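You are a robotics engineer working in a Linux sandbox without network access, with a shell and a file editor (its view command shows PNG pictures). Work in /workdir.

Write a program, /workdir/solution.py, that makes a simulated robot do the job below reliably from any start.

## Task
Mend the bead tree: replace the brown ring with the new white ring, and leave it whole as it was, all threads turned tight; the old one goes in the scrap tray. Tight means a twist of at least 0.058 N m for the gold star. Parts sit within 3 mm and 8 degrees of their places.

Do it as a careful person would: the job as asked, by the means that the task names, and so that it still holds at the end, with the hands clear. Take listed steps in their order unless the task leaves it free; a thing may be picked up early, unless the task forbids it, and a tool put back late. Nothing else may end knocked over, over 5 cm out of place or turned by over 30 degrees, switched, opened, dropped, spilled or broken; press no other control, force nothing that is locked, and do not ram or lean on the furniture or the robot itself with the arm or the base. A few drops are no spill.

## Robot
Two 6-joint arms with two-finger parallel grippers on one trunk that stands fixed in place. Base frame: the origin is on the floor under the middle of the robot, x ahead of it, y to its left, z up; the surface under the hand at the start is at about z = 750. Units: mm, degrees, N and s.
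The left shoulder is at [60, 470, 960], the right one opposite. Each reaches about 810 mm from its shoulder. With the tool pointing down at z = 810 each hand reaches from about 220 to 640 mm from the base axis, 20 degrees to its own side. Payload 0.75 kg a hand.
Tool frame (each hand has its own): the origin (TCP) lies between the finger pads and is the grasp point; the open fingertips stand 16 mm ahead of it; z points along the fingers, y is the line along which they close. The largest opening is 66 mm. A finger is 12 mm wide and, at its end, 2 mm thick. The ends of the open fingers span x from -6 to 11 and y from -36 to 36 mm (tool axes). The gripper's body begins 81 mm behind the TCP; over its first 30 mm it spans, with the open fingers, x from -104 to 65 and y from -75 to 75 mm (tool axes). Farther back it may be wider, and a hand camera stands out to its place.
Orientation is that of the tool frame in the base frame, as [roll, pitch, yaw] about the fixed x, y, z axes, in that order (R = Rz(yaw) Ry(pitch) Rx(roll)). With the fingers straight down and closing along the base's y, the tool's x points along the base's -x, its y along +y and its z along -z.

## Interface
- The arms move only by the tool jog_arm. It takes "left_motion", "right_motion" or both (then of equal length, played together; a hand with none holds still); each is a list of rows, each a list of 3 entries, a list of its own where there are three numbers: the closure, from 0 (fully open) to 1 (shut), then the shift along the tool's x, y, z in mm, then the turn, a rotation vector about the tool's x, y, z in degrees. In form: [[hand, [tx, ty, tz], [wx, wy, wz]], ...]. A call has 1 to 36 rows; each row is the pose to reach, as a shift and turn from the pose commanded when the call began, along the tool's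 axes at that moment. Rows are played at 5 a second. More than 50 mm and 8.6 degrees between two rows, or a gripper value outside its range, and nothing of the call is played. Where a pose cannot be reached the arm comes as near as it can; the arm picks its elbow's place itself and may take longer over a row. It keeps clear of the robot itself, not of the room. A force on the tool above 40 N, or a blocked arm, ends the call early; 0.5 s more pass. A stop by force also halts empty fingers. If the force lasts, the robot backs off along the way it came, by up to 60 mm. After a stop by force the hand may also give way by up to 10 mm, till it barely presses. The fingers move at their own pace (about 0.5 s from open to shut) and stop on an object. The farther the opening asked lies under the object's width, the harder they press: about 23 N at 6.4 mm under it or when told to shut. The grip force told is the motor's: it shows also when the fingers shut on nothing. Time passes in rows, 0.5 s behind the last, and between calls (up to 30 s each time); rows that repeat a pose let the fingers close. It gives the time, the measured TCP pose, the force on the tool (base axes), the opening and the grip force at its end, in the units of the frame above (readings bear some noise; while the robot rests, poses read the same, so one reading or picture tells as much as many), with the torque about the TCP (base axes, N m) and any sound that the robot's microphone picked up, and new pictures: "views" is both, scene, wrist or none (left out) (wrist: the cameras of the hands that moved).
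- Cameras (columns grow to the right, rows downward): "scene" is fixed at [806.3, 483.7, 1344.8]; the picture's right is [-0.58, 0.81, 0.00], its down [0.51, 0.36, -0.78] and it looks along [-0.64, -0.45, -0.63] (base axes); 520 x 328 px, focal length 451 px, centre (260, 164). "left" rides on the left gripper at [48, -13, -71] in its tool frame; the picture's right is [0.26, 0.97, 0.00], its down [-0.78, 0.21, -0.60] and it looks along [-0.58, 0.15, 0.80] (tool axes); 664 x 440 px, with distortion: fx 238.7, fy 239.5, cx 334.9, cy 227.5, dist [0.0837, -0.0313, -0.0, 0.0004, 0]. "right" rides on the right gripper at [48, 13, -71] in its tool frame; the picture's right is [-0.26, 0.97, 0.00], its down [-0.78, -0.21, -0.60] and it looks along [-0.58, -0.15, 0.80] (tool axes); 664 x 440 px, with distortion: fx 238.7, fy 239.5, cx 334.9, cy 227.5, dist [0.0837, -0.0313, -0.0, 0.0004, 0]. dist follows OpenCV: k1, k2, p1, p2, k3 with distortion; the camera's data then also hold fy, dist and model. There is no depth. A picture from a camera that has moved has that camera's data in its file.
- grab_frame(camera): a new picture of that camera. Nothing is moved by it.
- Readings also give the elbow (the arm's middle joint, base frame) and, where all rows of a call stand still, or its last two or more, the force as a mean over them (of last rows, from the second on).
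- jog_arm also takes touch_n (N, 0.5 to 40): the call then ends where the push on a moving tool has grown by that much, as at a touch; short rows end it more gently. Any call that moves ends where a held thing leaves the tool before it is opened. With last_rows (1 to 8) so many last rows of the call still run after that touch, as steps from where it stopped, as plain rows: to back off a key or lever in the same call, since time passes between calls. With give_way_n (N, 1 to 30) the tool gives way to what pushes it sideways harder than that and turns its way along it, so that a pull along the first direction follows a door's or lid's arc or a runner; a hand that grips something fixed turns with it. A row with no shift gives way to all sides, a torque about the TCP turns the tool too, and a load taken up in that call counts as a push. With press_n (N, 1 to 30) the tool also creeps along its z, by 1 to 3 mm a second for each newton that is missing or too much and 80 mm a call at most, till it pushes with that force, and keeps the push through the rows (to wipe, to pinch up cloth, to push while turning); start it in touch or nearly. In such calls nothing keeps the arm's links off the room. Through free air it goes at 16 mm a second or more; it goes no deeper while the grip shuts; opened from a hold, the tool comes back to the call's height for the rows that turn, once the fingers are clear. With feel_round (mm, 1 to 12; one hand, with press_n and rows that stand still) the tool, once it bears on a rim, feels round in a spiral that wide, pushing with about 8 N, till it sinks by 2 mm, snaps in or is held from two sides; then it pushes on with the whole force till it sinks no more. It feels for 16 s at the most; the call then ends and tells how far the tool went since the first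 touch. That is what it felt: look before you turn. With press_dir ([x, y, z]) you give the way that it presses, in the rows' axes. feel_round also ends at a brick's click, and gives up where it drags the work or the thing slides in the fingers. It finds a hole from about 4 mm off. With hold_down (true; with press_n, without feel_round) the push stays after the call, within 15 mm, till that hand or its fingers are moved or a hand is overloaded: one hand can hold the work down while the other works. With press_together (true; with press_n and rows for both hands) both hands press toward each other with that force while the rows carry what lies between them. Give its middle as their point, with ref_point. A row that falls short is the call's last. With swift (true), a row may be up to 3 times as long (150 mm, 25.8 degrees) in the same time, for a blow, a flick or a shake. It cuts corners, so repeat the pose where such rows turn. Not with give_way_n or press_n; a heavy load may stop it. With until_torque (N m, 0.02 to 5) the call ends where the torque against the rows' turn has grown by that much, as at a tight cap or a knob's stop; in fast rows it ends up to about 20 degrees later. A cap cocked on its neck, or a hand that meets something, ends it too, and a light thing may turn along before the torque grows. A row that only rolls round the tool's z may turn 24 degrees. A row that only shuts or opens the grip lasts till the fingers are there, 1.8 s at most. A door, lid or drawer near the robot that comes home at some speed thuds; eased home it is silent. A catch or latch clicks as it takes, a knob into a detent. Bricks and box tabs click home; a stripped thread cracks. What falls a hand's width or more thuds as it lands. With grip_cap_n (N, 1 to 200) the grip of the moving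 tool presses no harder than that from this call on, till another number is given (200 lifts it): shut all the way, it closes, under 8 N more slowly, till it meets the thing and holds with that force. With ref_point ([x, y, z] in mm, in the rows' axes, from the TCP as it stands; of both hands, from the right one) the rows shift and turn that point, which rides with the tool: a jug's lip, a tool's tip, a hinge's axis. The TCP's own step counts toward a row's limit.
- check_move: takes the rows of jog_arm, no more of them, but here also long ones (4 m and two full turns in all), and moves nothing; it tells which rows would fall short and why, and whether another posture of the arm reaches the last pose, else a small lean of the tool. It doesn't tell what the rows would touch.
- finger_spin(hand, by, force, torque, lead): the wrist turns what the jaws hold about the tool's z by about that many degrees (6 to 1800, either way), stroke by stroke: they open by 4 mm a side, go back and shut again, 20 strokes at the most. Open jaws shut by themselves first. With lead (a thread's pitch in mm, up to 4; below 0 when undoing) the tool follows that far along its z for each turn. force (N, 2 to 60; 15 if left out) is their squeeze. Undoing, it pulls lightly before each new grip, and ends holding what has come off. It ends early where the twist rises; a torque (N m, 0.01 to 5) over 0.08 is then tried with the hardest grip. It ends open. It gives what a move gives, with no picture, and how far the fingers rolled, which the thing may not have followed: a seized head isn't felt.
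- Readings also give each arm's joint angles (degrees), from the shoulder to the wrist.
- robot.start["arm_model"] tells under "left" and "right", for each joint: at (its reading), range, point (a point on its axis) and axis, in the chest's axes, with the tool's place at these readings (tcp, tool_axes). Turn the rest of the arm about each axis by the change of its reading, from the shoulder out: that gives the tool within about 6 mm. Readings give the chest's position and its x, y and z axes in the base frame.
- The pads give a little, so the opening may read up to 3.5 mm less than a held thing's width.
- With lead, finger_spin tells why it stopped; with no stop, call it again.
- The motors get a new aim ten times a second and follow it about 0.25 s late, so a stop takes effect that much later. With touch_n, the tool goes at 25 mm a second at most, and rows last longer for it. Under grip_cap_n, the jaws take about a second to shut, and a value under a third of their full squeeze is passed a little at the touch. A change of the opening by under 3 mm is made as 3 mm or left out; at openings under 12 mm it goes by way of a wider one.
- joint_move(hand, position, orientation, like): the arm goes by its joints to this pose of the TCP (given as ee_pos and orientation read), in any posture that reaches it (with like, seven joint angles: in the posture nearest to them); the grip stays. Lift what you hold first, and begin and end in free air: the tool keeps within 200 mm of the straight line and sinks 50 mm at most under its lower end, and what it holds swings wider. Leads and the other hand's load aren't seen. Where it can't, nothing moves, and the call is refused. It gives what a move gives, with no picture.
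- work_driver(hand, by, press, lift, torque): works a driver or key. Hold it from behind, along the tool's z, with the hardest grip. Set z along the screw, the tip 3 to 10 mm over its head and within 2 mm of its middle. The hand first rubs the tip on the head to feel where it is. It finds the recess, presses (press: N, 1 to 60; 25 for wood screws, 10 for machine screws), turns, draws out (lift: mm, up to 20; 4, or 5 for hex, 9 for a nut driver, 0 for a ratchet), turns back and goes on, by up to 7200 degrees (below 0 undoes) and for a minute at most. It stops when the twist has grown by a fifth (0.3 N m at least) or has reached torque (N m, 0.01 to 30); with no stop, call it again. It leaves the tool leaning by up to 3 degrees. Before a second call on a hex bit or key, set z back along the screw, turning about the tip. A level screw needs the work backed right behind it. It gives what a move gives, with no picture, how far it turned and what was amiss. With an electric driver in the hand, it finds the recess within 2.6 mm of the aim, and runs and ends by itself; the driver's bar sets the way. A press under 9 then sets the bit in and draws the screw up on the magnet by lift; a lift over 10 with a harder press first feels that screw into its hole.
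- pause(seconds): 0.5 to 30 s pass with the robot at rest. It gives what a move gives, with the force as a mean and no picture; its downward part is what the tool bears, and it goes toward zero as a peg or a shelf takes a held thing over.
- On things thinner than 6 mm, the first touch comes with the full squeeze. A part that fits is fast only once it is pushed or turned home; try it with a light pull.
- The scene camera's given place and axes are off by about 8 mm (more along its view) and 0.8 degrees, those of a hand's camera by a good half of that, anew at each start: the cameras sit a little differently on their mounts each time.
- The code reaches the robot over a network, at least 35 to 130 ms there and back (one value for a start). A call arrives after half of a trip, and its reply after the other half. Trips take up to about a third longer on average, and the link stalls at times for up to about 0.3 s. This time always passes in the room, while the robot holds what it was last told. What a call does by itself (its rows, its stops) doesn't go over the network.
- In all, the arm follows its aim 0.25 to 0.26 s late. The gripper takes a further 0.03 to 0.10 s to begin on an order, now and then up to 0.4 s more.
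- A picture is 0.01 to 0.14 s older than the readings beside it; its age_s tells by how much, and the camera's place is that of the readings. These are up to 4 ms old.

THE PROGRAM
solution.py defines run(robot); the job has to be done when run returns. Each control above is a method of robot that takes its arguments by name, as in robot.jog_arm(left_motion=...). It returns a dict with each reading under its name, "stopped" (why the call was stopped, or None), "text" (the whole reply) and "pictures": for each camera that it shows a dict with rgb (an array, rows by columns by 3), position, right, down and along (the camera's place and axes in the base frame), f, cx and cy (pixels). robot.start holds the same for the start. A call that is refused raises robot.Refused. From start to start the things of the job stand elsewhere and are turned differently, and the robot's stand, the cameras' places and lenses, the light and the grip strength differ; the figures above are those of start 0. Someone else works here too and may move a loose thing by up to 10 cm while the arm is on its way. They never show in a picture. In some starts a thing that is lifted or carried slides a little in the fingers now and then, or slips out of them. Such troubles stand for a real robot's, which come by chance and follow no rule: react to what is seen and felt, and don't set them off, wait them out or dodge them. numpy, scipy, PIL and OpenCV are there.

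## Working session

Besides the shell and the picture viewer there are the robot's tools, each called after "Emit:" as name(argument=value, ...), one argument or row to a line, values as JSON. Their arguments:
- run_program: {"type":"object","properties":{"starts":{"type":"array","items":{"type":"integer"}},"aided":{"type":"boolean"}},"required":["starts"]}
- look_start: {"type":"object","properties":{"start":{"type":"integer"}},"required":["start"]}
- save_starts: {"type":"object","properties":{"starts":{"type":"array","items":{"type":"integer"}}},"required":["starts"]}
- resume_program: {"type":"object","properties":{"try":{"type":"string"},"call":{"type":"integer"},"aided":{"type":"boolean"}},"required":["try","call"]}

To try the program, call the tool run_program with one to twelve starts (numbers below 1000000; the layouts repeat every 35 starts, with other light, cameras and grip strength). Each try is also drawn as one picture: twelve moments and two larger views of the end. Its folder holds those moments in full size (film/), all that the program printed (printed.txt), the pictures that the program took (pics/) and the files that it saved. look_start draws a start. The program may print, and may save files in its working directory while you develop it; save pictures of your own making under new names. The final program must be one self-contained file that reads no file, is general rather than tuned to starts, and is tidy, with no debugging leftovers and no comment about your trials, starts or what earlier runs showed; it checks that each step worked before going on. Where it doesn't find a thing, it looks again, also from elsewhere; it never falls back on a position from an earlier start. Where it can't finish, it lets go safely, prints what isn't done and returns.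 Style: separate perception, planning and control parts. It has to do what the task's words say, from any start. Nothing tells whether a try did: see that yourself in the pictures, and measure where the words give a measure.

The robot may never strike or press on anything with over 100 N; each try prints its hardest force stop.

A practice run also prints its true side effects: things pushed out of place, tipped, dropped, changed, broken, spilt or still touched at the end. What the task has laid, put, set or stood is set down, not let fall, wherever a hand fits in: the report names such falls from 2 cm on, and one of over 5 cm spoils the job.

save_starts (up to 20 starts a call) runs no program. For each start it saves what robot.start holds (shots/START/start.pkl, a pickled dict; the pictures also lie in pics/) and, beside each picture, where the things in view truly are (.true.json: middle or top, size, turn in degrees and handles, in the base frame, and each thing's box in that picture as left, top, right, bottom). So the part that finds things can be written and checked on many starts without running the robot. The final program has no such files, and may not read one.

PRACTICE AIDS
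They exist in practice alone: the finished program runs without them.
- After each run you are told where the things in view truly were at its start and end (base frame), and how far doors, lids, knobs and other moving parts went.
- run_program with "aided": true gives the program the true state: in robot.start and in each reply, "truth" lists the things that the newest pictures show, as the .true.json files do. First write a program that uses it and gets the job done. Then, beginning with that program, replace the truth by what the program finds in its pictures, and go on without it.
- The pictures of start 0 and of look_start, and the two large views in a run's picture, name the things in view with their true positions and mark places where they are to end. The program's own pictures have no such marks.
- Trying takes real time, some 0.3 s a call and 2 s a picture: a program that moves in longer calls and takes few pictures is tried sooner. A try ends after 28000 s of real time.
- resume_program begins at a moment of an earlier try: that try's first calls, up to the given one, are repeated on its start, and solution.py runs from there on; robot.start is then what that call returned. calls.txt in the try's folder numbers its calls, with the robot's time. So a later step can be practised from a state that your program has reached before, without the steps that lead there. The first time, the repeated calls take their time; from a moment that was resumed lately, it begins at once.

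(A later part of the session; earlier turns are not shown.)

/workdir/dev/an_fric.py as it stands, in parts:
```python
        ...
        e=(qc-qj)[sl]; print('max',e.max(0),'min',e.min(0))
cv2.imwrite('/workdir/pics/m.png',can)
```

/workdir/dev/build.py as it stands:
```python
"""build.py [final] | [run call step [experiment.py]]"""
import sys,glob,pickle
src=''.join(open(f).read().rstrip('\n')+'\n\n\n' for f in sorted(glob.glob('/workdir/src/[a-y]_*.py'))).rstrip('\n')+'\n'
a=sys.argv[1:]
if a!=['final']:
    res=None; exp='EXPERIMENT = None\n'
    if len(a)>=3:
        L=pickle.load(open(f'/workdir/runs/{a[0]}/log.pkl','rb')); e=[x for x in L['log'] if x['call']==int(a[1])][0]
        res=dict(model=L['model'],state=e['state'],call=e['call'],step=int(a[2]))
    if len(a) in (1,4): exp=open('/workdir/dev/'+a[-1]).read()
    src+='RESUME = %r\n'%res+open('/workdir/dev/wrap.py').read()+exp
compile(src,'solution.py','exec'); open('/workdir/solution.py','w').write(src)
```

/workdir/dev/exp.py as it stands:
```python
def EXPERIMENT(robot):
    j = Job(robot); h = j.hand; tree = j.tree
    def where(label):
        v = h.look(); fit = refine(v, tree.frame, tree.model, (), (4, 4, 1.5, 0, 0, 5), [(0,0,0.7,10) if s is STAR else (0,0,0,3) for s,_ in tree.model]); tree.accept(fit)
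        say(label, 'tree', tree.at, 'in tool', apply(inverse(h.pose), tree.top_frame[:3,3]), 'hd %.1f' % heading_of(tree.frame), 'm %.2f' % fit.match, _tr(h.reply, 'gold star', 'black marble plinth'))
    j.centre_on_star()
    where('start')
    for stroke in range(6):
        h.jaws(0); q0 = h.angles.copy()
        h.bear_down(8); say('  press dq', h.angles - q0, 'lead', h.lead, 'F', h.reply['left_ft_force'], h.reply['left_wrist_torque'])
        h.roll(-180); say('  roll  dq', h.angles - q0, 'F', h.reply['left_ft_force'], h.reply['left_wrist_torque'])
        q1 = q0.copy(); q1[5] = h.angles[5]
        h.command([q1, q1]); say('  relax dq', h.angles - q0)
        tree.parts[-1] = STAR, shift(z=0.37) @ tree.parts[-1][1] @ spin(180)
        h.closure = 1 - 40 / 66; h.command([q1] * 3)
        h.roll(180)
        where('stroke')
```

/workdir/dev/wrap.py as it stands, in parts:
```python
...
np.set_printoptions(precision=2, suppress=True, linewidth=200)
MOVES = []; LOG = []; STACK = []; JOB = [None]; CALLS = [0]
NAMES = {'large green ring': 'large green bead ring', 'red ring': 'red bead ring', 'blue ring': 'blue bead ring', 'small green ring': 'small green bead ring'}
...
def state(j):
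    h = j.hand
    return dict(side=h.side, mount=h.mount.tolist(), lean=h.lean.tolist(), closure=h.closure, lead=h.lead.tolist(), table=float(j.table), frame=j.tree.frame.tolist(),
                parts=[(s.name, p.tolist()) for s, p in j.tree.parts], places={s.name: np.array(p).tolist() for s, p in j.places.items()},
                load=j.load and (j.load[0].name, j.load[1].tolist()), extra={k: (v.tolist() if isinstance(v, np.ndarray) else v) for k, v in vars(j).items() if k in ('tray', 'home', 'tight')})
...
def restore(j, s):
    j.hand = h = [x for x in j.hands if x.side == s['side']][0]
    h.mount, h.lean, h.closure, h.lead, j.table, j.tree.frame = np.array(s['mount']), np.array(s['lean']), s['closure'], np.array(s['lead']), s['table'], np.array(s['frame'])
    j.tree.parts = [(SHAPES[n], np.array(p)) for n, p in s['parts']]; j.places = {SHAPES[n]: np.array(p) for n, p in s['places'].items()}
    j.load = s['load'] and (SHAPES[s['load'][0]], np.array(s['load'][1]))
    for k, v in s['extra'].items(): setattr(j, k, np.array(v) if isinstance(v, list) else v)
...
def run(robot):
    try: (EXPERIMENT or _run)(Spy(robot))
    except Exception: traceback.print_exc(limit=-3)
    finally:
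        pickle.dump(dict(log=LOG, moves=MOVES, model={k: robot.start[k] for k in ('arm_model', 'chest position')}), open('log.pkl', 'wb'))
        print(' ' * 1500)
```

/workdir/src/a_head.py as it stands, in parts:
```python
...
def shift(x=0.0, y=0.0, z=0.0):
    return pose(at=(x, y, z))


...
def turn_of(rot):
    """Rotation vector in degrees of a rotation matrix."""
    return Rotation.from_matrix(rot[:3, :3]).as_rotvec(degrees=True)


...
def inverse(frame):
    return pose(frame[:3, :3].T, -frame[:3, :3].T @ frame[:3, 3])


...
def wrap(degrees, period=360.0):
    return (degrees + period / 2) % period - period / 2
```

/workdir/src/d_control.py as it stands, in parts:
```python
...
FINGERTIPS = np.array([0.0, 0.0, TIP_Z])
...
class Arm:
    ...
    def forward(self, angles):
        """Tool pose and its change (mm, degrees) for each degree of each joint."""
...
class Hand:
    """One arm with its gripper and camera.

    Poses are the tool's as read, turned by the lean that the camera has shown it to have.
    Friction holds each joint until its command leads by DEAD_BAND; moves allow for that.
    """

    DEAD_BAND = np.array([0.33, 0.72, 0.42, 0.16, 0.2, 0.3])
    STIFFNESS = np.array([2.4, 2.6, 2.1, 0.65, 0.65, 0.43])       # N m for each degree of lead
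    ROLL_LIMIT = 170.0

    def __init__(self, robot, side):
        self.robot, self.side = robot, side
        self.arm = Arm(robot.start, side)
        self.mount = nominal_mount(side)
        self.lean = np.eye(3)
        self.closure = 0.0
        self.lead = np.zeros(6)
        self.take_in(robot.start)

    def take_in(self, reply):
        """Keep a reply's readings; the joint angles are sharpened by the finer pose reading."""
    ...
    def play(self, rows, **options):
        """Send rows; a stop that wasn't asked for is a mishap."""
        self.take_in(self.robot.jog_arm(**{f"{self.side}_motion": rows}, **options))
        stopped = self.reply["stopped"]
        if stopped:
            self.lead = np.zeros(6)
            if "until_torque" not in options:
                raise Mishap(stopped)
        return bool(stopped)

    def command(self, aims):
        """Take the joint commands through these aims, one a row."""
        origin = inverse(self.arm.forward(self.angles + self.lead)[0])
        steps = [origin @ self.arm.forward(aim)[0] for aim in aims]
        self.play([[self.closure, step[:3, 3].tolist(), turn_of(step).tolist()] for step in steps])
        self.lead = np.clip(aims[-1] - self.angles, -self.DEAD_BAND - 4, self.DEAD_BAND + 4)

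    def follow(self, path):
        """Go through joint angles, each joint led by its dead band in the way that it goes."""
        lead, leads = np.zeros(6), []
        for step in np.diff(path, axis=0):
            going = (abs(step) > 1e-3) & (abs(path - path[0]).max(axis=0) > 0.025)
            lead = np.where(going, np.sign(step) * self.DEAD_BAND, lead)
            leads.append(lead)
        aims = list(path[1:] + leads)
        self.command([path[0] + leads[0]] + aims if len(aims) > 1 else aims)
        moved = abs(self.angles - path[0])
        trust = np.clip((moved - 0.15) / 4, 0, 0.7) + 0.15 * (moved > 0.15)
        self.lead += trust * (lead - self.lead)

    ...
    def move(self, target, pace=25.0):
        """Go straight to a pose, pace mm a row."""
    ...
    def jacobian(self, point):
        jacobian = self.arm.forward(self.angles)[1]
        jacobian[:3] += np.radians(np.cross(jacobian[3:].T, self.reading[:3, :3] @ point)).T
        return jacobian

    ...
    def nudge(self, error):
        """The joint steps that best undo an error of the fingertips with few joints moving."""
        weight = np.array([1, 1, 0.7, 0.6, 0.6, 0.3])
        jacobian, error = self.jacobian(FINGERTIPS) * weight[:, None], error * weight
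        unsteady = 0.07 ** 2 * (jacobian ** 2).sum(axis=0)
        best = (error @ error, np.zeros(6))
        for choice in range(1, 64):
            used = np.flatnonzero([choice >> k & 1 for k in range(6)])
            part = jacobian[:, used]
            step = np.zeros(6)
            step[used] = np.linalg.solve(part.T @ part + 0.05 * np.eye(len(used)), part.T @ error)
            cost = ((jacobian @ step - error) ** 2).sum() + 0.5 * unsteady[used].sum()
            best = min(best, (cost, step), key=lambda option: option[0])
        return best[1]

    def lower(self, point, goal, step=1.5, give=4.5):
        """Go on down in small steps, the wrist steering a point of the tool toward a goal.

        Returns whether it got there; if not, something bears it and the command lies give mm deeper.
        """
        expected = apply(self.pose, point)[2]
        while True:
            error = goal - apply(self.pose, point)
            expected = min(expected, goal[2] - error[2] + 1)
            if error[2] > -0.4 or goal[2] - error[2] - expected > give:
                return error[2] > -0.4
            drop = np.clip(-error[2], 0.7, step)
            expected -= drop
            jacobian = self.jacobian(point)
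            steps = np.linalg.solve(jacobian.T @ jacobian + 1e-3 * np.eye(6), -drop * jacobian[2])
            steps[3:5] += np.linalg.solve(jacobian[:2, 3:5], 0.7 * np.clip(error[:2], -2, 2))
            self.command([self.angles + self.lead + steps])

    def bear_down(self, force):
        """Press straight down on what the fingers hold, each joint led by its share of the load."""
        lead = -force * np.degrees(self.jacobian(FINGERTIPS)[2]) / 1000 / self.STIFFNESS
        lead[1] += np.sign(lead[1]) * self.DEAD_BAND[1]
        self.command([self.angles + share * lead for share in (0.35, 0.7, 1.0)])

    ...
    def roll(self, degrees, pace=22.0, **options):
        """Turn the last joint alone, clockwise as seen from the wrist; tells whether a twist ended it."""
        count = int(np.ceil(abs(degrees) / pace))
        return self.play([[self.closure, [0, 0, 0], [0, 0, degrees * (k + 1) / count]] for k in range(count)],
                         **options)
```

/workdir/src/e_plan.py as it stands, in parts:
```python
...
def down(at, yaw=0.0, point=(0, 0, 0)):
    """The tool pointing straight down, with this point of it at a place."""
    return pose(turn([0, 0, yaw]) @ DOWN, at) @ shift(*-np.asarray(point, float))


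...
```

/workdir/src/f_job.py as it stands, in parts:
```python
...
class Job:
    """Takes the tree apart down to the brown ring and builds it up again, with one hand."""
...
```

Emit:
resume_program(
  try="014_start15",
  call=48,
  aided=true,
)

```text
start 15: the program ran to its end; ended at 115 s after 47 calls; force stops 1, the hardest at 40 N; side effects: tree star is still touched; picture: runs/016_start15/film.png
truly, at the start (base frame, mm): large green bead ring middle [440.0, 20.0, 788.0], turned -90.0 degrees; white ring middle [371.0, 129.0, 754.0], turned 152.0 degrees; red bead ring middle [440.0, 20.0, 806.0], turned -90.0 degrees; blue bead ring middle [440.0, 20.0, 815.0], turned -90.0 degrees; small green bead ring middle [440.0, 20.0, 824.0], turned -90.0 degrees; gold star middle [440.0, 20.0, 845.0], turned -90.0 degrees; brown ring middle [440.0, 20.0, 797.0], turned -90.0 degrees; scrap tray top [360.0, -130.0, 754.0], turned -90.0 degrees; scrap tray middle [360.0, -130.0, 760.0], turned -90.0 degrees; black marble plinth middle [440.0, 20.0, 793.0], turned -90.0 degrees; bead spoon middle [535.0, -70.0, 757.0], turned -85.0 degrees; tare key middle [544.0, 259.0, 768.0], slid to -0.0 (shut 0.0, open 2.0); big-eye needle middle [684.0, -117.0, 860.0], turned -120.0 degrees; bead sorting dish middle [570.0, 70.0, 763.0], turned -90.0 degrees; zip bag with fine gold chain middle [589.0, -308.0, 751.0], turned -90.0 degrees; steel weighing cup middle [610.0, 175.0, 770.0], turned -90.0 degrees
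truly, at the end (base frame, mm): large green bead ring middle [464.0, -21.0, 788.0], turned -100.0 degrees; white ring middle [371.0, 129.0, 754.0], turned 152.0 degrees; red bead ring middle [464.0, -21.0, 806.0], turned -100.0 degrees; blue bead ring middle [464.0, -21.0, 815.0], turned -100.0 degrees; small green bead ring middle [464.0, -21.0, 824.0], turned -100.0 degrees; gold star middle [464.0, -21.0, 847.0], turned -137.0 degrees; brown ring middle [464.0, -21.0, 797.0], turned -100.0 degrees; scrap tray top [360.0, -130.0, 754.0], turned -90.0 degrees; black marble plinth middle [464.0, -21.0, 793.0], turned -100.0 degrees; bead spoon middle [535.0, -70.0, 757.0], turned -85.0 degrees; bead sorting dish middle [570.0, 70.0, 763.0], turned -90.0 degrees; scrap tray middle [360.0, -130.0, 760.0], turned -90.0 degrees; big-eye needle middle [684.0, -117.0, 860.0], turned -120.0 degrees; pearl stringing needle middle [692.0, -111.0, 831.0], turned -120.0 degrees; short darning needle middle [716.0, -65.0, 817.0], turned -120.0 degrees; long upholstery needle middle [727.0, -52.0, 847.0], turned -120.0 degrees
truly, parts that move: tare key slides from 0 (shut) to 2 (open) mm: -0 at the start, -0 to -0 on the way, -0 at the end; zip bag with fine gold chain mouth turns from -60 (shut) to 60 (open) degrees: -0 at the start, -0 to -0 on the way, -0 at the end
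1  -0.27 179.5 ]
  60   67  stroke tree [435.9   12.86 792.05] in tool [ 0.4  -0.6  32.73] hd 1.3 m 0.76 gold st [440, 20, 846] y89 t0 | black m [440, 20, 793] y-90 t0
  62   70    press dq [ 0.1   0.02  0.12 -0.22 -0.19  0.06] lead [-0.1   2.53  1.1  -0.12  0.44 -0.06] F [-4.2, 4.5, 16.0] [0.09, 0.02, -0.08]
  63   72    roll  dq [  0.1    0.03   0.1   -0.2   -0.31 179.07] F [-1.5, 1.3, 16.9] [0.45, 0.08, -0.22]
  64   73    relax dq [  0.01  -0.74   1.42   0.01  -1.24 179.76]
  67   77  stroke tree [437.58  12.56 792.38] in tool [ 2.41 -1.22 35.68] hd 2.2 m 0.74 gold st [441, 19, 846] y-90 t0 | black m [441, 19, 793] y-89 t0
  69   79    press dq [ 0.08 -0.35  0.82 -0.16 -0.87  0.08] lead [-0.08  2.9   0.41 -0.17  1.18 -0.08] F [5.3, -5.3, 19.3] [0.23, 0.22, -0.13]
  70   82    roll  dq [ -0.05  -0.53   1.29  -0.25  -0.88 179.51] F [6.6, -7.6, 20.0] [0.52, 0.02, -0.18]
  71   83    relax dq [ -0.1   -0.81   1.7   -0.09  -1.27 179.96]
  74   86  stroke tree [439.83  12.23 792.5 ] in tool [ 3.8  -2.84 38.94] hd 2.3 m 0.66 gold st [443, 18, 846] y90 t0 | black m [443, 18, 793] y-89 t0
  76   89    press dq [ 0.09 -0.43  0.98 -0.21 -0.96 -0.16] lead [-0.09  2.99  0.27 -0.13  1.33  0.16] F [1.5, -0.7, 15.6] [0.08, -0.04, -0.09]
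  77   91    roll  dq [ -0.14  -0.25   0.91  -0.3   -0.18 179.08] F [-0.4, 0.9, 17.8] [0.4, 0.08, -0.16]
  78   92    relax dq [ -0.1   -0.41   1.07  -0.09  -1.32 179.48]
  81   96  stroke tree [440.52  11.6  784.77] in tool [ 6.4  -0.98 44.7 ] hd 4.1 m 0.12 gold st [448, 14, 847] y-89 t0 | black m [448, 14, 793] y-90 t0
  83   99    press dq [ 0.06 -0.18  0.74 -0.39 -1.35  0.06] lead [-0.06  2.76  0.53  0.07  1.8  -0.06] F [5.8, -6.4, 18.1] [0.4, 0.42, 0.0]
  84  101    roll  dq [ -0.08   0.01   0.9   -0.54  -1.08 179.44] F [2.6, -1.1, 15.8] [0.22, 0.23, -0.16]
  85  102    relax dq [ -0.06  -0.19   1.11  -0.23  -1.95 179.76]
  88  106  stroke tree [439.    12.12 785.32] in tool [13.79 -8.04 42.24] hd 1.9 m 0.06 gold st [452, 9, 847] y91 t0 | black m [452, 9, 793] y-92 t0
  90  108    press dq [-0.02  0.03  0.41 -0.45 -1.94  0.09] lead [ 0.02  2.59  0.92  0.14  2.56 -0.09] F [-8.2, 9.5, 15.4] [0.32, 0.11, 0.0]
  91  111    roll  dq [ -0.59   0.43   0.51  -1.04  -1.51 179.3 ] F [2.2, 2.6, 15.5] [0.49, 0.3, -0.25]
  92  112    relax dq [  0.25   0.04   1.07   0.12  -3.52 179.86]
  95  115  stroke tree [439.46  15.21 785.75] in tool [ 34.71 -17.64  40.04] hd -0.1 m 0.01 gold st [464, -21, 847] y-137 t0 | black m [464, -21, 793] y-100 t0
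```

```bash
cd /workdir && head -8 runs/016_start15/printed.txt | cut -c1-220
```

```text
  52   58  star [ 0.02 -0.   41.41] tree [436.21  12.83 791.73] hd 1 q6 -46 gold st [440, 20, 845] y-90 t0 | black m [440, 20, 793] y-90 t0
  53   58  start tree [436.03  12.77 792.13] in tool [-0.18  0.21 30.91] hd 0.9 m 0.74 gold st [440, 20, 845] y-90 t0 | black m [440, 20, 793] y-90 t0
  55   60    press dq [ 0.1  -0.13  0.4  -0.18 -0.46  0.05] lead [-0.1   2.67  0.81 -0.16  0.68 -0.05] F [8.9, -9.9, 16.3] [0.3, 0.09, -0.03]
  56   62    roll  dq [  0.1    0.16  -0.18  -0.23  -0.01 179.08] F [6.1, -7.4, 16.8] [0.41, 0.05, -0.17]
  57   64    relax dq [  0.02  -0.23   0.4    0.01  -0.27 179.5 ]
  60   67  stroke tree [435.9   12.86 792.05] in tool [ 0.4  -0.6  32.73] hd 1.3 m 0.76 gold st [440, 20, 846] y89 t0 | black m [440, 20, 793] y-90 t0
  62   70    press dq [ 0.1   0.02  0.12 -0.22 -0.19  0.06] lead [-0.1   2.53  1.1  -0.12  0.44 -0.06] F [-4.2, 4.5, 16.0] [0.09, 0.02, -0.08]
  63   72    roll  dq [  0.1    0.03   0.1   -0.2   -0.31 179.07] F [-1.5, 1.3, 16.9] [0.45, 0.08, -0.22]
```

```bash
cd /workdir && python3 - <<'E'
p='src/d_control.py'; s=open(p).read()
s=s.replace("""    STIFFNESS = np.array([2.4, 2.6, 2.1, 0.65, 0.65, 0.43])       # N m for each degree of lead
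""","""    STIFFNESS = np.array([4.1, 3.5])        # of shoulder and elbow, N m for each degree of lead
""")
s=s.replace("""        self.lead = np.zeros(6)
        self.take_in(robot.start)
""","""        self.take_in(robot.start)
        self.aim = self.angles.copy()       # the joint angles that are commanded
""")
s=s.replace("""        if stopped:
            self.lead = np.zeros(6)
""","""        if stopped:
            self.aim = self.angles.copy()
""")
s=s.replace("""        origin = inverse(self.arm.forward(self.angles + self.lead)[0])
        steps = [origin @ self.arm.forward(aim)[0] for aim in aims]
        self.play([[self.closure, step[:3, 3].tolist(), turn_of(step).tolist()] for step in steps])
        self.lead = np.clip(aims[-1] - self.angles, -self.DEAD_BAND - 4, self.DEAD_BAND + 4)
""","""        origin = inverse(self.arm.forward(self.aim)[0])
        steps = [origin @ self.arm.forward(aim)[0] for aim in aims]
        self.play([[self.closure, step[:3, 3].tolist(), turn_of(step).tolist()] for step in steps])
        self.aim = np.clip(aims[-1], self.angles - 5, self.angles + 5)
""")
s=s.replace("self.lead += trust * (lead - self.lead)","self.aim += trust * (self.angles + lead - self.aim)")
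s=s.replace("self.command([self.angles + self.lead + steps])","self.command([self.aim + steps])")
s=s.replace("""        lead = -force * np.degrees(self.jacobian(FINGERTIPS)[2]) / 1000 / self.STIFFNESS
        lead[1] += np.sign(lead[1]) * self.DEAD_BAND[1]
""","""        levers = -np.degrees(self.arm.forward(self.angles)[1][2, 1:3]) / 1000
        lead = np.r_[0, force * levers / self.STIFFNESS + [self.DEAD_BAND[1], 0], 0, 0, 0]
""")
s=s.replace("""        return self.play([[self.closure, [0, 0, 0], [0, 0, degrees * (k + 1) / count]] for k in range(count)],
                         **options)""","""        stopped = self.play([[self.closure, [0, 0, 0], [0, 0, degrees * (k + 1) / count]] for k in range(count)],
                            **options)
        if not stopped:
            self.aim[5] -= degrees
        return stopped""")
open(p,'w').write(s)
p='dev/wrap.py'; s=open(p).read()
s=s.replace("lead=h.lead.tolist()","lead=(h.aim - h.angles).tolist()").replace("h.closure, h.lead, j.table","h.closure, h.aim, j.table").replace("np.array(s['lead']), s['table']","h.angles + s['lead'], s['table']")
s=s.replace("        print(' ' * 1500)","        print(' ' * PAD)").replace("MOVES = []; LOG","PAD = 1500; MOVES = []; LOG")
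open(p,'w').write(s)
E
sed -i "s/'lead', h.lead/'lead', h.aim - h.angles/; s/range(6)/range(7)/" dev/exp.py; python3 dev/build.py 014_start15 48 1 exp.py
```

```text
(no output)
```

Emit:
resume_program(
  try="014_start15",
  call=48,
  aided=true,
)

```text
start 15: the program ran to its end; ended at 133 s after 63 calls; force stops 0; side effects: none; picture: runs/017_start15/film.png
truly, at the start (base frame, mm): large green bead ring middle [440.0, 20.0, 788.0], turned -90.0 degrees; white ring middle [371.0, 129.0, 754.0], turned 152.0 degrees; red bead ring middle [440.0, 20.0, 806.0], turned -90.0 degrees; blue bead ring middle [440.0, 20.0, 815.0], turned -90.0 degrees; small green bead ring middle [440.0, 20.0, 824.0], turned -90.0 degrees; gold star middle [440.0, 20.0, 845.0], turned -90.0 degrees; brown ring middle [440.0, 20.0, 797.0], turned -90.0 degrees; scrap tray top [360.0, -130.0, 754.0], turned -90.0 degrees; scrap tray middle [360.0, -130.0, 760.0], turned -90.0 degrees; black marble plinth middle [440.0, 20.0, 793.0], turned -90.0 degrees; bead spoon middle [535.0, -70.0, 757.0], turned -85.0 degrees; tare key middle [544.0, 259.0, 768.0], slid to -0.0 (shut 0.0, open 2.0); big-eye needle middle [684.0, -117.0, 860.0], turned -120.0 degrees; bead sorting dish middle [570.0, 70.0, 763.0], turned -90.0 degrees; zip bag with fine gold chain middle [589.0, -308.0, 751.0], turned -90.0 degrees; steel weighing cup middle [610.0, 175.0, 770.0], turned -90.0 degrees
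truly, at the end (base frame, mm): large green bead ring middle [434.0, 29.0, 788.0], turned -89.0 degrees; white ring middle [371.0, 129.0, 754.0], turned 152.0 degrees; red bead ring middle [434.0, 30.0, 806.0], turned -89.0 degrees; blue bead ring middle [434.0, 30.0, 815.0], turned -89.0 degrees; small green bead ring middle [434.0, 30.0, 824.0], turned -89.0 degrees; gold star middle [434.0, 30.0, 848.0], turned 84.0 degrees; brown ring middle [434.0, 29.0, 797.0], turned -89.0 degrees; scrap tray top [360.0, -130.0, 754.0], turned -90.0 degrees; black marble plinth middle [434.0, 30.0, 793.0], turned -89.0 degrees; bead sorting dish middle [570.0, 70.0, 763.0], turned -90.0 degrees; bead spoon middle [535.0, -70.0, 757.0], turned -85.0 degrees; scrap tray middle [360.0, -130.0, 760.0], turned -90.0 degrees; big-eye needle middle [684.0, -117.0, 860.0], turned -120.0 degrees; pearl stringing needle middle [692.0, -111.0, 831.0], turned -120.0 degrees; short darning needle middle [716.0, -65.0, 817.0], turned -120.0 degrees; long upholstery needle middle [727.0, -52.0, 847.0], turned -120.0 degrees
truly, parts that move: tare key slides from 0 (shut) to 2 (open) mm: -0 at the start, -0 to -0 on the way, -0 at the end
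d st [437, 28, 847] y86 t0 | black m [437, 28, 793] y-89 t0
  99  116    press dq [ 0.12 -0.08  0.34  0.1  -0.08 -0.01] lead [-0.12  1.94  0.37 -0.1   0.08  0.01] F [-2.7, 1.4, 7.5] [0.06, -0.24, 0.04]
 100  118    roll  dq [ -0.1    0.2   -0.23   0.     0.78 179.07] F [0.4, 0.1, 12.7] [0.05, -0.11, -0.18]
 101  119    relax dq [ -0.09   0.16  -0.3   -0.01   0.53 179.07]
 104  123  stroke tree [431.23  14.6  795.55] in tool [-6.57 -2.84 39.28] hd -15.9 m 0.16 gold st [438, 27, 847] y-94 t0 | black m [438, 27, 793] y-88 t0
 106  126    press dq [ 0.11  0.2   0.13  0.    0.44 -0.  ] lead [-0.11  1.66  0.58 -0.   -0.44  0.  ] F [-12.9, 12.1, 7.1] [-0.02, -0.26, 0.09]
 107  128    roll  dq [  0.11   0.14   0.24   0.19   0.12 179.03] F [-4.1, 3.4, 7.6] [-0.01, -0.16, -0.09]
 108  129    relax dq [  0.08   0.12  -0.23   0.19   0.64 179.04]
 111  133  stroke tree [432.76  15.33 794.75] in tool [-7.28  2.27 41.07] hd -16.5 m 0.08 gold st [434, 30, 848] y84 t0 | black m [434, 30, 793] y-89 t0
```

```bash
cd /workdir && cat runs/017_start15/printed.txt | cut -c10-170 | sed 's/  */ /g'
```

```text
 star [ 0. 0.05 41.43] tree [436.2 12.82 791.98] hd 1 q6 -46 gold st [440, 20, 845] y-90 t0 | black m [440, 20, 793] y-90 t0
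 start tree [435.86 12.41 792.01] in tool [-2.59 1.95 27.49] hd 1.0 m 0.75 gold st [440, 20, 845] y-90 t0 | black m [440, 20, 793] y-90 t0
 press dq [ 0.01 0.29 -0.33 -0.02 -0.1 0.06] lead [-0.01 1.58 1.04 0.02 0.1 -0.06] F [-0.3, -0.8, 10.0] [0.23, 0.09, -0.06]
 roll dq [ 0.33 0.2 -0.23 0.25 -0.32 179.04] F [-7.8, 6.3, 4.7] [-0.13, -0.21, -0.09]
 relax dq [ 0.32 -0. 0.06 0.21 -0.42 179.23]
 stroke tree [434.94 12. 793.35] in tool [-3.58 0.85 30.46] hd -3.9 m 0.12 gold st [437, 25, 846] y89 t0 | black m [437, 25, 793] y-89 t0
 press dq [ 0.06 0.03 0.1 0.02 0.01 -0.03] lead [-0.06 1.83 0.62 -0.02 -0.01 0.03] F [-0.1, 0.4, 8.6] [0.09, -0.29, -0.01]
 roll dq [ -0.3 0.14 -0.1 0.02 0.92 178.96] F [2.8, 0.2, 13.1] [0.35, -0.1, -0.21]
 relax dq [ -0.29 -0.06 -0.22 -0.07 0.79 179.09]
 stroke tree [434.3 15.05 798.55] in tool [-3.31 -1.4 29.17] hd -8.3 m 0.15 gold st [439, 24, 846] y-91 t0 | black m [439, 24, 793] y-89 t0
 press dq [ 0.07 0.24 -0.28 0.02 0.4 -0.01] lead [-0.07 1.63 1. -0.02 -0.4 0.01] F [8.6, -9.4, 12.8] [0.32, -0.04, -0.03]
 roll dq [ 0.18 0.33 -0.47 0.03 0.23 179.06] F [3.2, -3.7, 10.7] [0.1, 0.05, -0.17]
 relax dq [ 0.19 0.36 -0.88 0.04 1.1 179.24]
 stroke tree [433.13 14.34 796.87] in tool [-4.35 -0.48 26.18] hd -12.4 m 0.12 gold st [437, 27, 846] y88 t0 | black m [437, 27, 793] y-89 t0
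 press dq [ 0.07 0.25 -0.33 0.02 0.48 -0.01] lead [-0.07 1.61 1.04 -0.02 -0.48 0.01] F [3.1, -5.2, 12.2] [0.37, -0.1, 0.03]
 roll dq [ -0.16 0.21 -0.3 0.07 0.89 178.99] F [-10.1, 12.7, 7.9] [-0.08, -0.21, -0.13]
 relax dq [ -0.15 0.1 -0.2 0. 0.32 179.09]
 stroke tree [432.19 14.71 797.01] in tool [-5.4 -1.99 29.94] hd -16.1 m 0.13 gold st [438, 27, 847] y-93 t0 | black m [438, 27, 793] y-89 t0
 press dq [0.11 0.07 0.07 0.01 0.12 0.05] lead [-0.11 1.79 0.64 -0.01 -0.12 -0.05] F [9.0, -10.8, 12.7] [0.43, 0.04, -0.03]
 roll dq [ 0.08 0.14 -0.08 0.11 0.21 179.14] F [0.2, 0.4, 8.5] [-0.05, -0.17, -0.16]
 relax dq [ 0.07 0.03 0.03 0.12 0.11 178.93]
 stroke tree [430.76 15.52 796.69] in tool [-4.38 -2.61 34.39] hd -16.5 m 0.14 gold st [437, 28, 847] y86 t0 | black m [437, 28, 793] y-89 t0
 press dq [ 0.12 -0.08 0.34 0.1 -0.08 -0.01] lead [-0.12 1.94 0.37 -0.1 0.08 0.01] F [-2.7, 1.4, 7.5] [0.06, -0.24, 0.04]
 roll dq [ -0.1 0.2 -0.23 0. 0.78 179.07] F [0.4, 0.1, 12.7] [0.05, -0.11, -0.18]
 relax dq [ -0.09 0.16 -0.3 -0.01 0.53 179.07]
 stroke tree [431.23 14.6 795.55] in tool [-6.57 -2.84 39.28] hd -15.9 m 0.16 gold st [438, 27, 847] y-94 t0 | black m [438, 27, 793] y-88 t0
 press dq [ 0.11 0.2 0.13 0. 0.44 -0. ] lead [-0.11 1.66 0.58 -0. -0.44 0. ] F [-12.9, 12.1, 7.1] [-0.02, -0.26, 0.09]
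 roll dq [ 0.11 0.14 0.24 0.19 0.12 179.03] F [-4.1, 3.4, 7.6] [-0.01, -0.16, -0.09]
 relax dq [ 0.08 0.12 -0.23 0.19 0.64 179.04]
 stroke tree [432.76 15.33 794.75] in tool [-7.28 2.27 41.07] hd -16.5 m 0.08 gold st [434, 30, 848] y84 t0 | black m [434, 30, 793] y-89 t0
 
```

```bash
cd /workdir && python3 - <<'E'
import pickle,numpy as np
np.set_printoptions(precision=1,suppress=True,linewidth=200)
for r in ('016','017'):
    L=pickle.load(open(f'runs/{r}_start15/log.pkl','rb'))
    for m in L['moves'][:14 if r=='017' else 4]: print(r,m['call'],m['tag'][-14:],m['q'],m['pos'],m['f'])
E
```

```text
016 50 centre_on_star [48.0, 53.4, 0.0, 42.4, 7.6, 79.6, -46.2] [436.0, 12.7, 864.1] [16.8, -18.1, -1.4]
016 51 centre_on_star [48.0, 53.2, 0.0, 42.6, 7.6, 79.4, -46.0] [435.8, 12.9, 864.1] [2.7, -2.5, -2.8]
016 52 centre_on_star [48.0, 53.2, 0.0, 42.6, 7.6, 79.4, -46.0] [435.8, 12.8, 864.3] [2.4, -2.6, -2.8]
016 54  [48.0, 53.2, 0.0, 42.2, 7.6, 79.7, -46.0] [436.2, 12.3, 866.4] [1.2, -1.7, -0.4]
017 50 centre_on_star [48.1, 53.3, 0.0, 42.6, 7.6, 79.4, -46.0] [436.2, 13.0, 863.9] [17.4, -18.6, -0.9]
017 51 centre_on_star [48.1, 52.9, 0.0, 42.5, 7.6, 79.7, -46.0] [435.6, 12.9, 867.3] [-8.0, 7.9, -1.9]
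017 52 centre_on_star [48.1, 53.2, 0.0, 43.0, 7.6, 79.0, -45.9] [435.8, 12.8, 862.9] [12.5, -14.1, -0.2]
017 53 centre_on_star [48.1, 52.9, 0.0, 42.1, 7.6, 80.0, -45.9] [436.1, 12.7, 870.7] [-11.0, 12.2, -2.9]
017 54 centre_on_star [48.1, 53.2, 0.0, 43.4, 7.6, 78.6, -45.8] [435.4, 13.2, 860.1] [13.0, -15.7, -0.6]
017 55 centre_on_star [48.0, 52.9, 0.0, 42.1, 7.6, 80.1, -45.9] [436.1, 12.5, 870.8] [-10.7, 11.4, -2.5]
017 56 centre_on_star [48.0, 53.1, 0.0, 42.9, 7.6, 78.8, -45.8] [436.4, 12.4, 863.5] [10.0, -12.2, 1.1]
017 57 centre_on_star [48.0, 52.9, 0.0, 42.8, 7.6, 79.5, -45.8] [435.4, 13.3, 866.3] [-8.4, 9.0, -3.5]
017 58 centre_on_star [48.0, 53.2, 0.0, 43.6, 7.6, 78.3, -45.8] [435.7, 13.3, 858.7] [14.2, -16.7, -1.4]
017 59 centre_on_star [48.0, 53.0, 0.0, 43.0, 7.6, 79.3, -46.2] [435.2, 13.6, 864.4] [-12.2, 13.1, -1.5]
017 60 centre_on_star [48.0, 53.1, 0.0, 42.0, 7.6, 79.2, -45.9] [438.3, 10.4, 869.4] [3.2, -3.0, -1.0]
017 61 centre_on_star [48.0, 53.3, 0.0, 43.1, 7.6, 79.5, -45.7] [434.2, 14.8, 860.6] [14.6, -15.1, -0.6]
017 63  [47.9, 53.1, 0.0, 43.1, 7.4, 79.8, -45.7] [435.4, 16.7, 862.2] [-0.3, 1.1, -0.2]
017 64  [47.9, 53.4, 0.0, 42.8, 7.4, 79.7, -45.7] [436.2, 15.6, 861.1] [-0.3, -0.8, 10.0]
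```

```bash
cd /workdir && cat > dev/exp.py <<'E'
def EXPERIMENT(robot):
    j = Job(robot); h = j.hand; D = []; rng = np.random.default_rng(1)
    for at in ([430, 30, 880], [330, 230, 800]):
        h.move(shift(z=40) @ down(at)); h.move(down(at)); q0 = h.angles.copy(); a0 = h.aim.copy()
        centre = h.angles.copy()
        for k in range(70):
            before, aim0 = h.angles.copy(), h.aim.copy()
            if k < 40:
                sense = 1 if (k // 10) % 2 else -1
                aim = aim0 + sense * 0.2 * np.array([0.6, 1, -0.8, 0.4, 0.4, 0.6]) * (0.5 if k < 10 else 1)
                h.command([aim])
            else:
                goal = centre + rng.normal(size=6) * [0.15, 0.3, 0.4, 0.3, 0.4, 0.4] * (3 if k > 58 else 1)
                aim = goal + np.sign(goal - before) * h.DEAD_BAND * 0.8
                h.command([aim])
            D.append((before, aim0, h.aim.copy(), h.angles.copy()))
    pickle.dump(np.array(D), open('d.pkl', 'wb'))
E
python3 dev/build.py exp.py
```

```text
(no output)
```

Emit:
run_program(
  starts=[15,1,11],
)

```text
start 15: the program ran to its end; ended at 117 s after 144 calls; force stops 0; side effects: none; picture: runs/018_start15/film.png
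truly, at the start (base frame, mm): large green bead ring middle [440.0, 20.0, 788.0], turned -90.0 degrees; white ring middle [371.0, 129.0, 754.0], turned 152.0 degrees; red bead ring middle [440.0, 20.0, 806.0], turned -90.0 degrees; blue bead ring middle [440.0, 20.0, 815.0], turned -90.0 degrees; small green bead ring middle [440.0, 20.0, 824.0], turned -90.0 degrees; gold star middle [440.0, 20.0, 845.0], turned -90.0 degrees; brown ring middle [440.0, 20.0, 797.0], turned -90.0 degrees; scrap tray top [360.0, -130.0, 754.0], turned -90.0 degrees; scrap tray middle [360.0, -130.0, 760.0], turned -90.0 degrees; black marble plinth middle [440.0, 20.0, 793.0], turned -90.0 degrees; bead spoon middle [535.0, -70.0, 757.0], turned -85.0 degrees; tare key middle [544.0, 259.0, 768.0], slid to -0.0 (shut 0.0, open 2.0); big-eye needle middle [684.0, -117.0, 860.0], turned -120.0 degrees; bead sorting dish middle [570.0, 70.0, 763.0], turned -90.0 degrees; zip bag with fine gold chain middle [589.0, -308.0, 751.0], turned -90.0 degrees; steel weighing cup middle [610.0, 175.0, 770.0], turned -90.0 degrees
truly, at the end (base frame, mm): large green bead ring middle [439.0, 24.0, 788.0], turned -90.0 degrees; white ring middle [371.0, 129.0, 754.0], turned 152.0 degrees; red bead ring middle [439.0, 24.0, 806.0], turned -90.0 degrees; blue bead ring middle [439.0, 24.0, 815.0], turned -90.0 degrees; small green bead ring middle [439.0, 24.0, 824.0], turned -90.0 degrees; gold star middle [439.0, 24.0, 845.0], turned -90.0 degrees; brown ring middle [439.0, 24.0, 797.0], turned -90.0 degrees; scrap tray top [360.0, -130.0, 754.0], turned -90.0 degrees; tare key middle [544.0, 259.0, 768.0], slid to -0.0 (shut 0.0, open 2.0); black marble plinth middle [439.0, 24.0, 793.0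], turned -90.0 degrees; scrap tray middle [360.0, -130.0, 760.0], turned -90.0 degrees; gram scale middle [598.0, 300.0, 761.0], turned -90.0 degrees; steel weighing cup middle [610.0, 175.0, 770.0], turned -90.0 degrees; bead sorting dish middle [570.0, 70.0, 763.0], turned -90.0 degrees; yellow polishing cloth middle [373.0, 558.0, 751.0], its own corners [[280.0, 647.0, 751.0], [284.0, 470.0, 752.0], [461.0, 472.0, 753.0], [457.0, 649.0, 751.0]], 100% lying open; bead spoon middle [535.0, -70.0, 757.0], turned -85.0 degrees
truly, parts that move: tare key slides from 0 (shut) to 2 (open) mm: -0 at the start, -0 to -0 on the way, -0 at the end

start 1: the program ran to its end; ended at 114 s after 144 calls; force stops 0; side effects: none; picture: runs/018_start1/film.png
truly, at the start (base frame, mm): large green bead ring middle [390.0, 70.0, 788.0], turned -90.0 degrees; white ring middle [250.0, 236.0, 754.0], turned 118.0 degrees; red bead ring middle [390.0, 70.0, 806.0], turned -90.0 degrees; blue bead ring middle [390.0, 70.0, 815.0], turned -90.0 degrees; small green bead ring middle [390.0, 70.0, 824.0], turned -90.0 degrees; gold star middle [390.0, 70.0, 845.0], turned -90.0 degrees; brown ring middle [390.0, 70.0, 797.0], turned -90.0 degrees; scrap tray top [310.0, -80.0, 754.0], turned -90.0 degrees; tare key middle [494.0, 309.0, 768.0], slid to -0.0 (shut 0.0, open 2.0); scrap tray middle [310.0, -80.0, 760.0], turned -90.0 degrees; black marble plinth middle [390.0, 70.0, 793.0], turned -90.0 degrees; steel weighing cup middle [560.0, 225.0, 770.0], turned -90.0 degrees; bead sorting dish middle [520.0, 120.0, 763.0], turned -90.0 degrees; gram scale middle [548.0, 350.0, 761.0], turned -90.0 degrees; bead spoon middle [485.0, -20.0,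 757.0], turned -85.0 degrees; big-eye needle middle [634.0, -67.0, 860.0], turned -120.0 degrees
truly, at the end (base frame, mm): large green bead ring middle [359.0, 107.0, 788.0], turned -90.0 degrees; white ring middle [250.0, 236.0, 754.0], turned 118.0 degrees; red bead ring middle [359.0, 107.0, 806.0], turned -90.0 degrees; blue bead ring middle [359.0, 107.0, 815.0], turned -90.0 degrees; small green bead ring middle [359.0, 107.0, 824.0], turned -90.0 degrees; gold star middle [359.0, 107.0, 845.0], turned -85.0 degrees; brown ring middle [359.0, 107.0, 797.0], turned -90.0 degrees; scrap tray top [310.0, -80.0, 754.0], turned -90.0 degrees; black marble plinth middle [359.0, 107.0, 793.0], turned -90.0 degrees; tare key middle [494.0, 309.0, 768.0], slid to -0.0 (shut 0.0, open 2.0); bead sorting dish middle [520.0, 120.0, 763.0], turned -90.0 degrees; steel weighing cup middle [560.0, 225.0, 770.0], turned -90.0 degrees; gram scale middle [548.0, 350.0, 761.0], turned -90.0 degrees; scrap tray middle [310.0, -80.0, 760.0], turned -90.0 degrees; bead spoon middle [485.0, -20.0, 757.0], turned -85.0 degrees; display board middle [500.0, 550.0, 750.0], turned -86.0 degrees
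truly, parts that move: tare key slides from 0 (shut) to 2 (open) mm: -0 at the start, -0 to -0 on the way, -0 at the end

start 11: the program ran to its end; ended at 122 s after 144 calls; force stops 0; side effects: none; picture: runs/018_start11/film.png
truly, at the start (base frame, mm): large green bead ring middle [540.0, 120.0, 788.0], turned -90.0 degrees; white ring middle [484.0, 328.0, 754.0], turned 60.0 degrees; red bead ring middle [540.0, 120.0, 806.0], turned -90.0 degrees; blue bead ring middle [540.0, 120.0, 815.0], turned -90.0 degrees; small green bead ring middle [540.0, 120.0, 824.0], turned -90.0 degrees; gold star middle [540.0, 120.0, 845.0], turned -90.0 degrees; brown ring middle [540.0, 120.0, 797.0], turned -90.0 degrees; scrap tray top [460.0, -30.0, 754.0], turned -90.0 degrees; scrap tray middle [460.0, -30.0, 760.0], turned -90.0 degrees; black marble plinth middle [540.0, 120.0, 793.0], turned -90.0 degrees; bead spoon middle [635.0, 30.0, 757.0], turned -85.0 degrees; zip bag with fine gold chain middle [689.0, -208.0, 751.0], turned -90.0 degrees
truly, at the end (base frame, mm): large green bead ring middle [540.0, 120.0, 788.0], turned -90.0 degrees; white ring middle [484.0, 328.0, 754.0], turned 60.0 degrees; red bead ring middle [540.0, 120.0, 806.0], turned -90.0 degrees; blue bead ring middle [540.0, 120.0, 815.0], turned -90.0 degrees; small green bead ring middle [540.0, 120.0, 824.0], turned -90.0 degrees; gold star middle [540.0, 120.0, 845.0], turned -90.0 degrees; brown ring middle [540.0, 120.0, 797.0], turned -90.0 degrees; scrap tray top [460.0, -30.0, 754.0], turned -90.0 degrees; black marble plinth middle [540.0, 120.0, 793.0], turned -90.0 degrees; scrap tray middle [460.0, -30.0, 760.0], turned -90.0 degrees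; tare key middle [644.0, 359.0, 768.0], slid to -0.0 (shut 0.0, open 2.0); bead sorting dish middle [670.0, 170.0, 763.0], turned -90.0 degrees; bead spoon middle [635.0, 30.0, 757.0], turned -85.0 degrees; steel weighing cup middle [710.0, 275.0, 770.0], turned -90.0 degrees; gram scale middle [698.0, 400.0, 761.0], turned -90.0 degrees; zip bag with fine gold chain middle [689.0, -208.0, 751.0], turned -90.0 degrees
truly, parts that move: tare key slides from 0 (shut) to 2 (open) mm: -0 at the start, -0 to -0 on the way, -0 at the end
```

```bash
cd /workdir && cat > /tmp/a.py <<'E'
import pickle,numpy as np,glob
import matplotlib; matplotlib.use('Agg'); import matplotlib.pyplot as plt
fs=sorted(glob.glob('runs/018_*/d.pkl'))
fig,ax=plt.subplots(6,6,figsize=(16,11))
for r,f in enumerate(fs):
    D=pickle.load(open(f,'rb'))
    for p in range(2):
        d=D[70*p:70*p+70]
        for j in range(6):
            a=ax[2*r+p,j]; dq=d[:,3,j]-d[:,0,j]; lead=d[:,2,j]-d[:,3,j]
            a.plot(dq[:40],lead[:40],'b.',dq[40:],lead[40:],'r.',ms=4); a.set_xlim(-1.2,1.2); a.grid(); a.set_title(f'{f[9:16]} p{p} j{j}',fontsize=8)
plt.tight_layout(); plt.savefig('pics/m.png',dpi=80)
E
python3 /tmp/a.py
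```

```text
Traceback (most recent call last):
  File "/tmp/a.py", line 2, in <module>
    import matplotlib; matplotlib.use('Agg'); import matplotlib.pyplot as plt
    ^^^^^^^^^^^^^^^^^
ModuleNotFoundError: No module named 'matplotlib'
```

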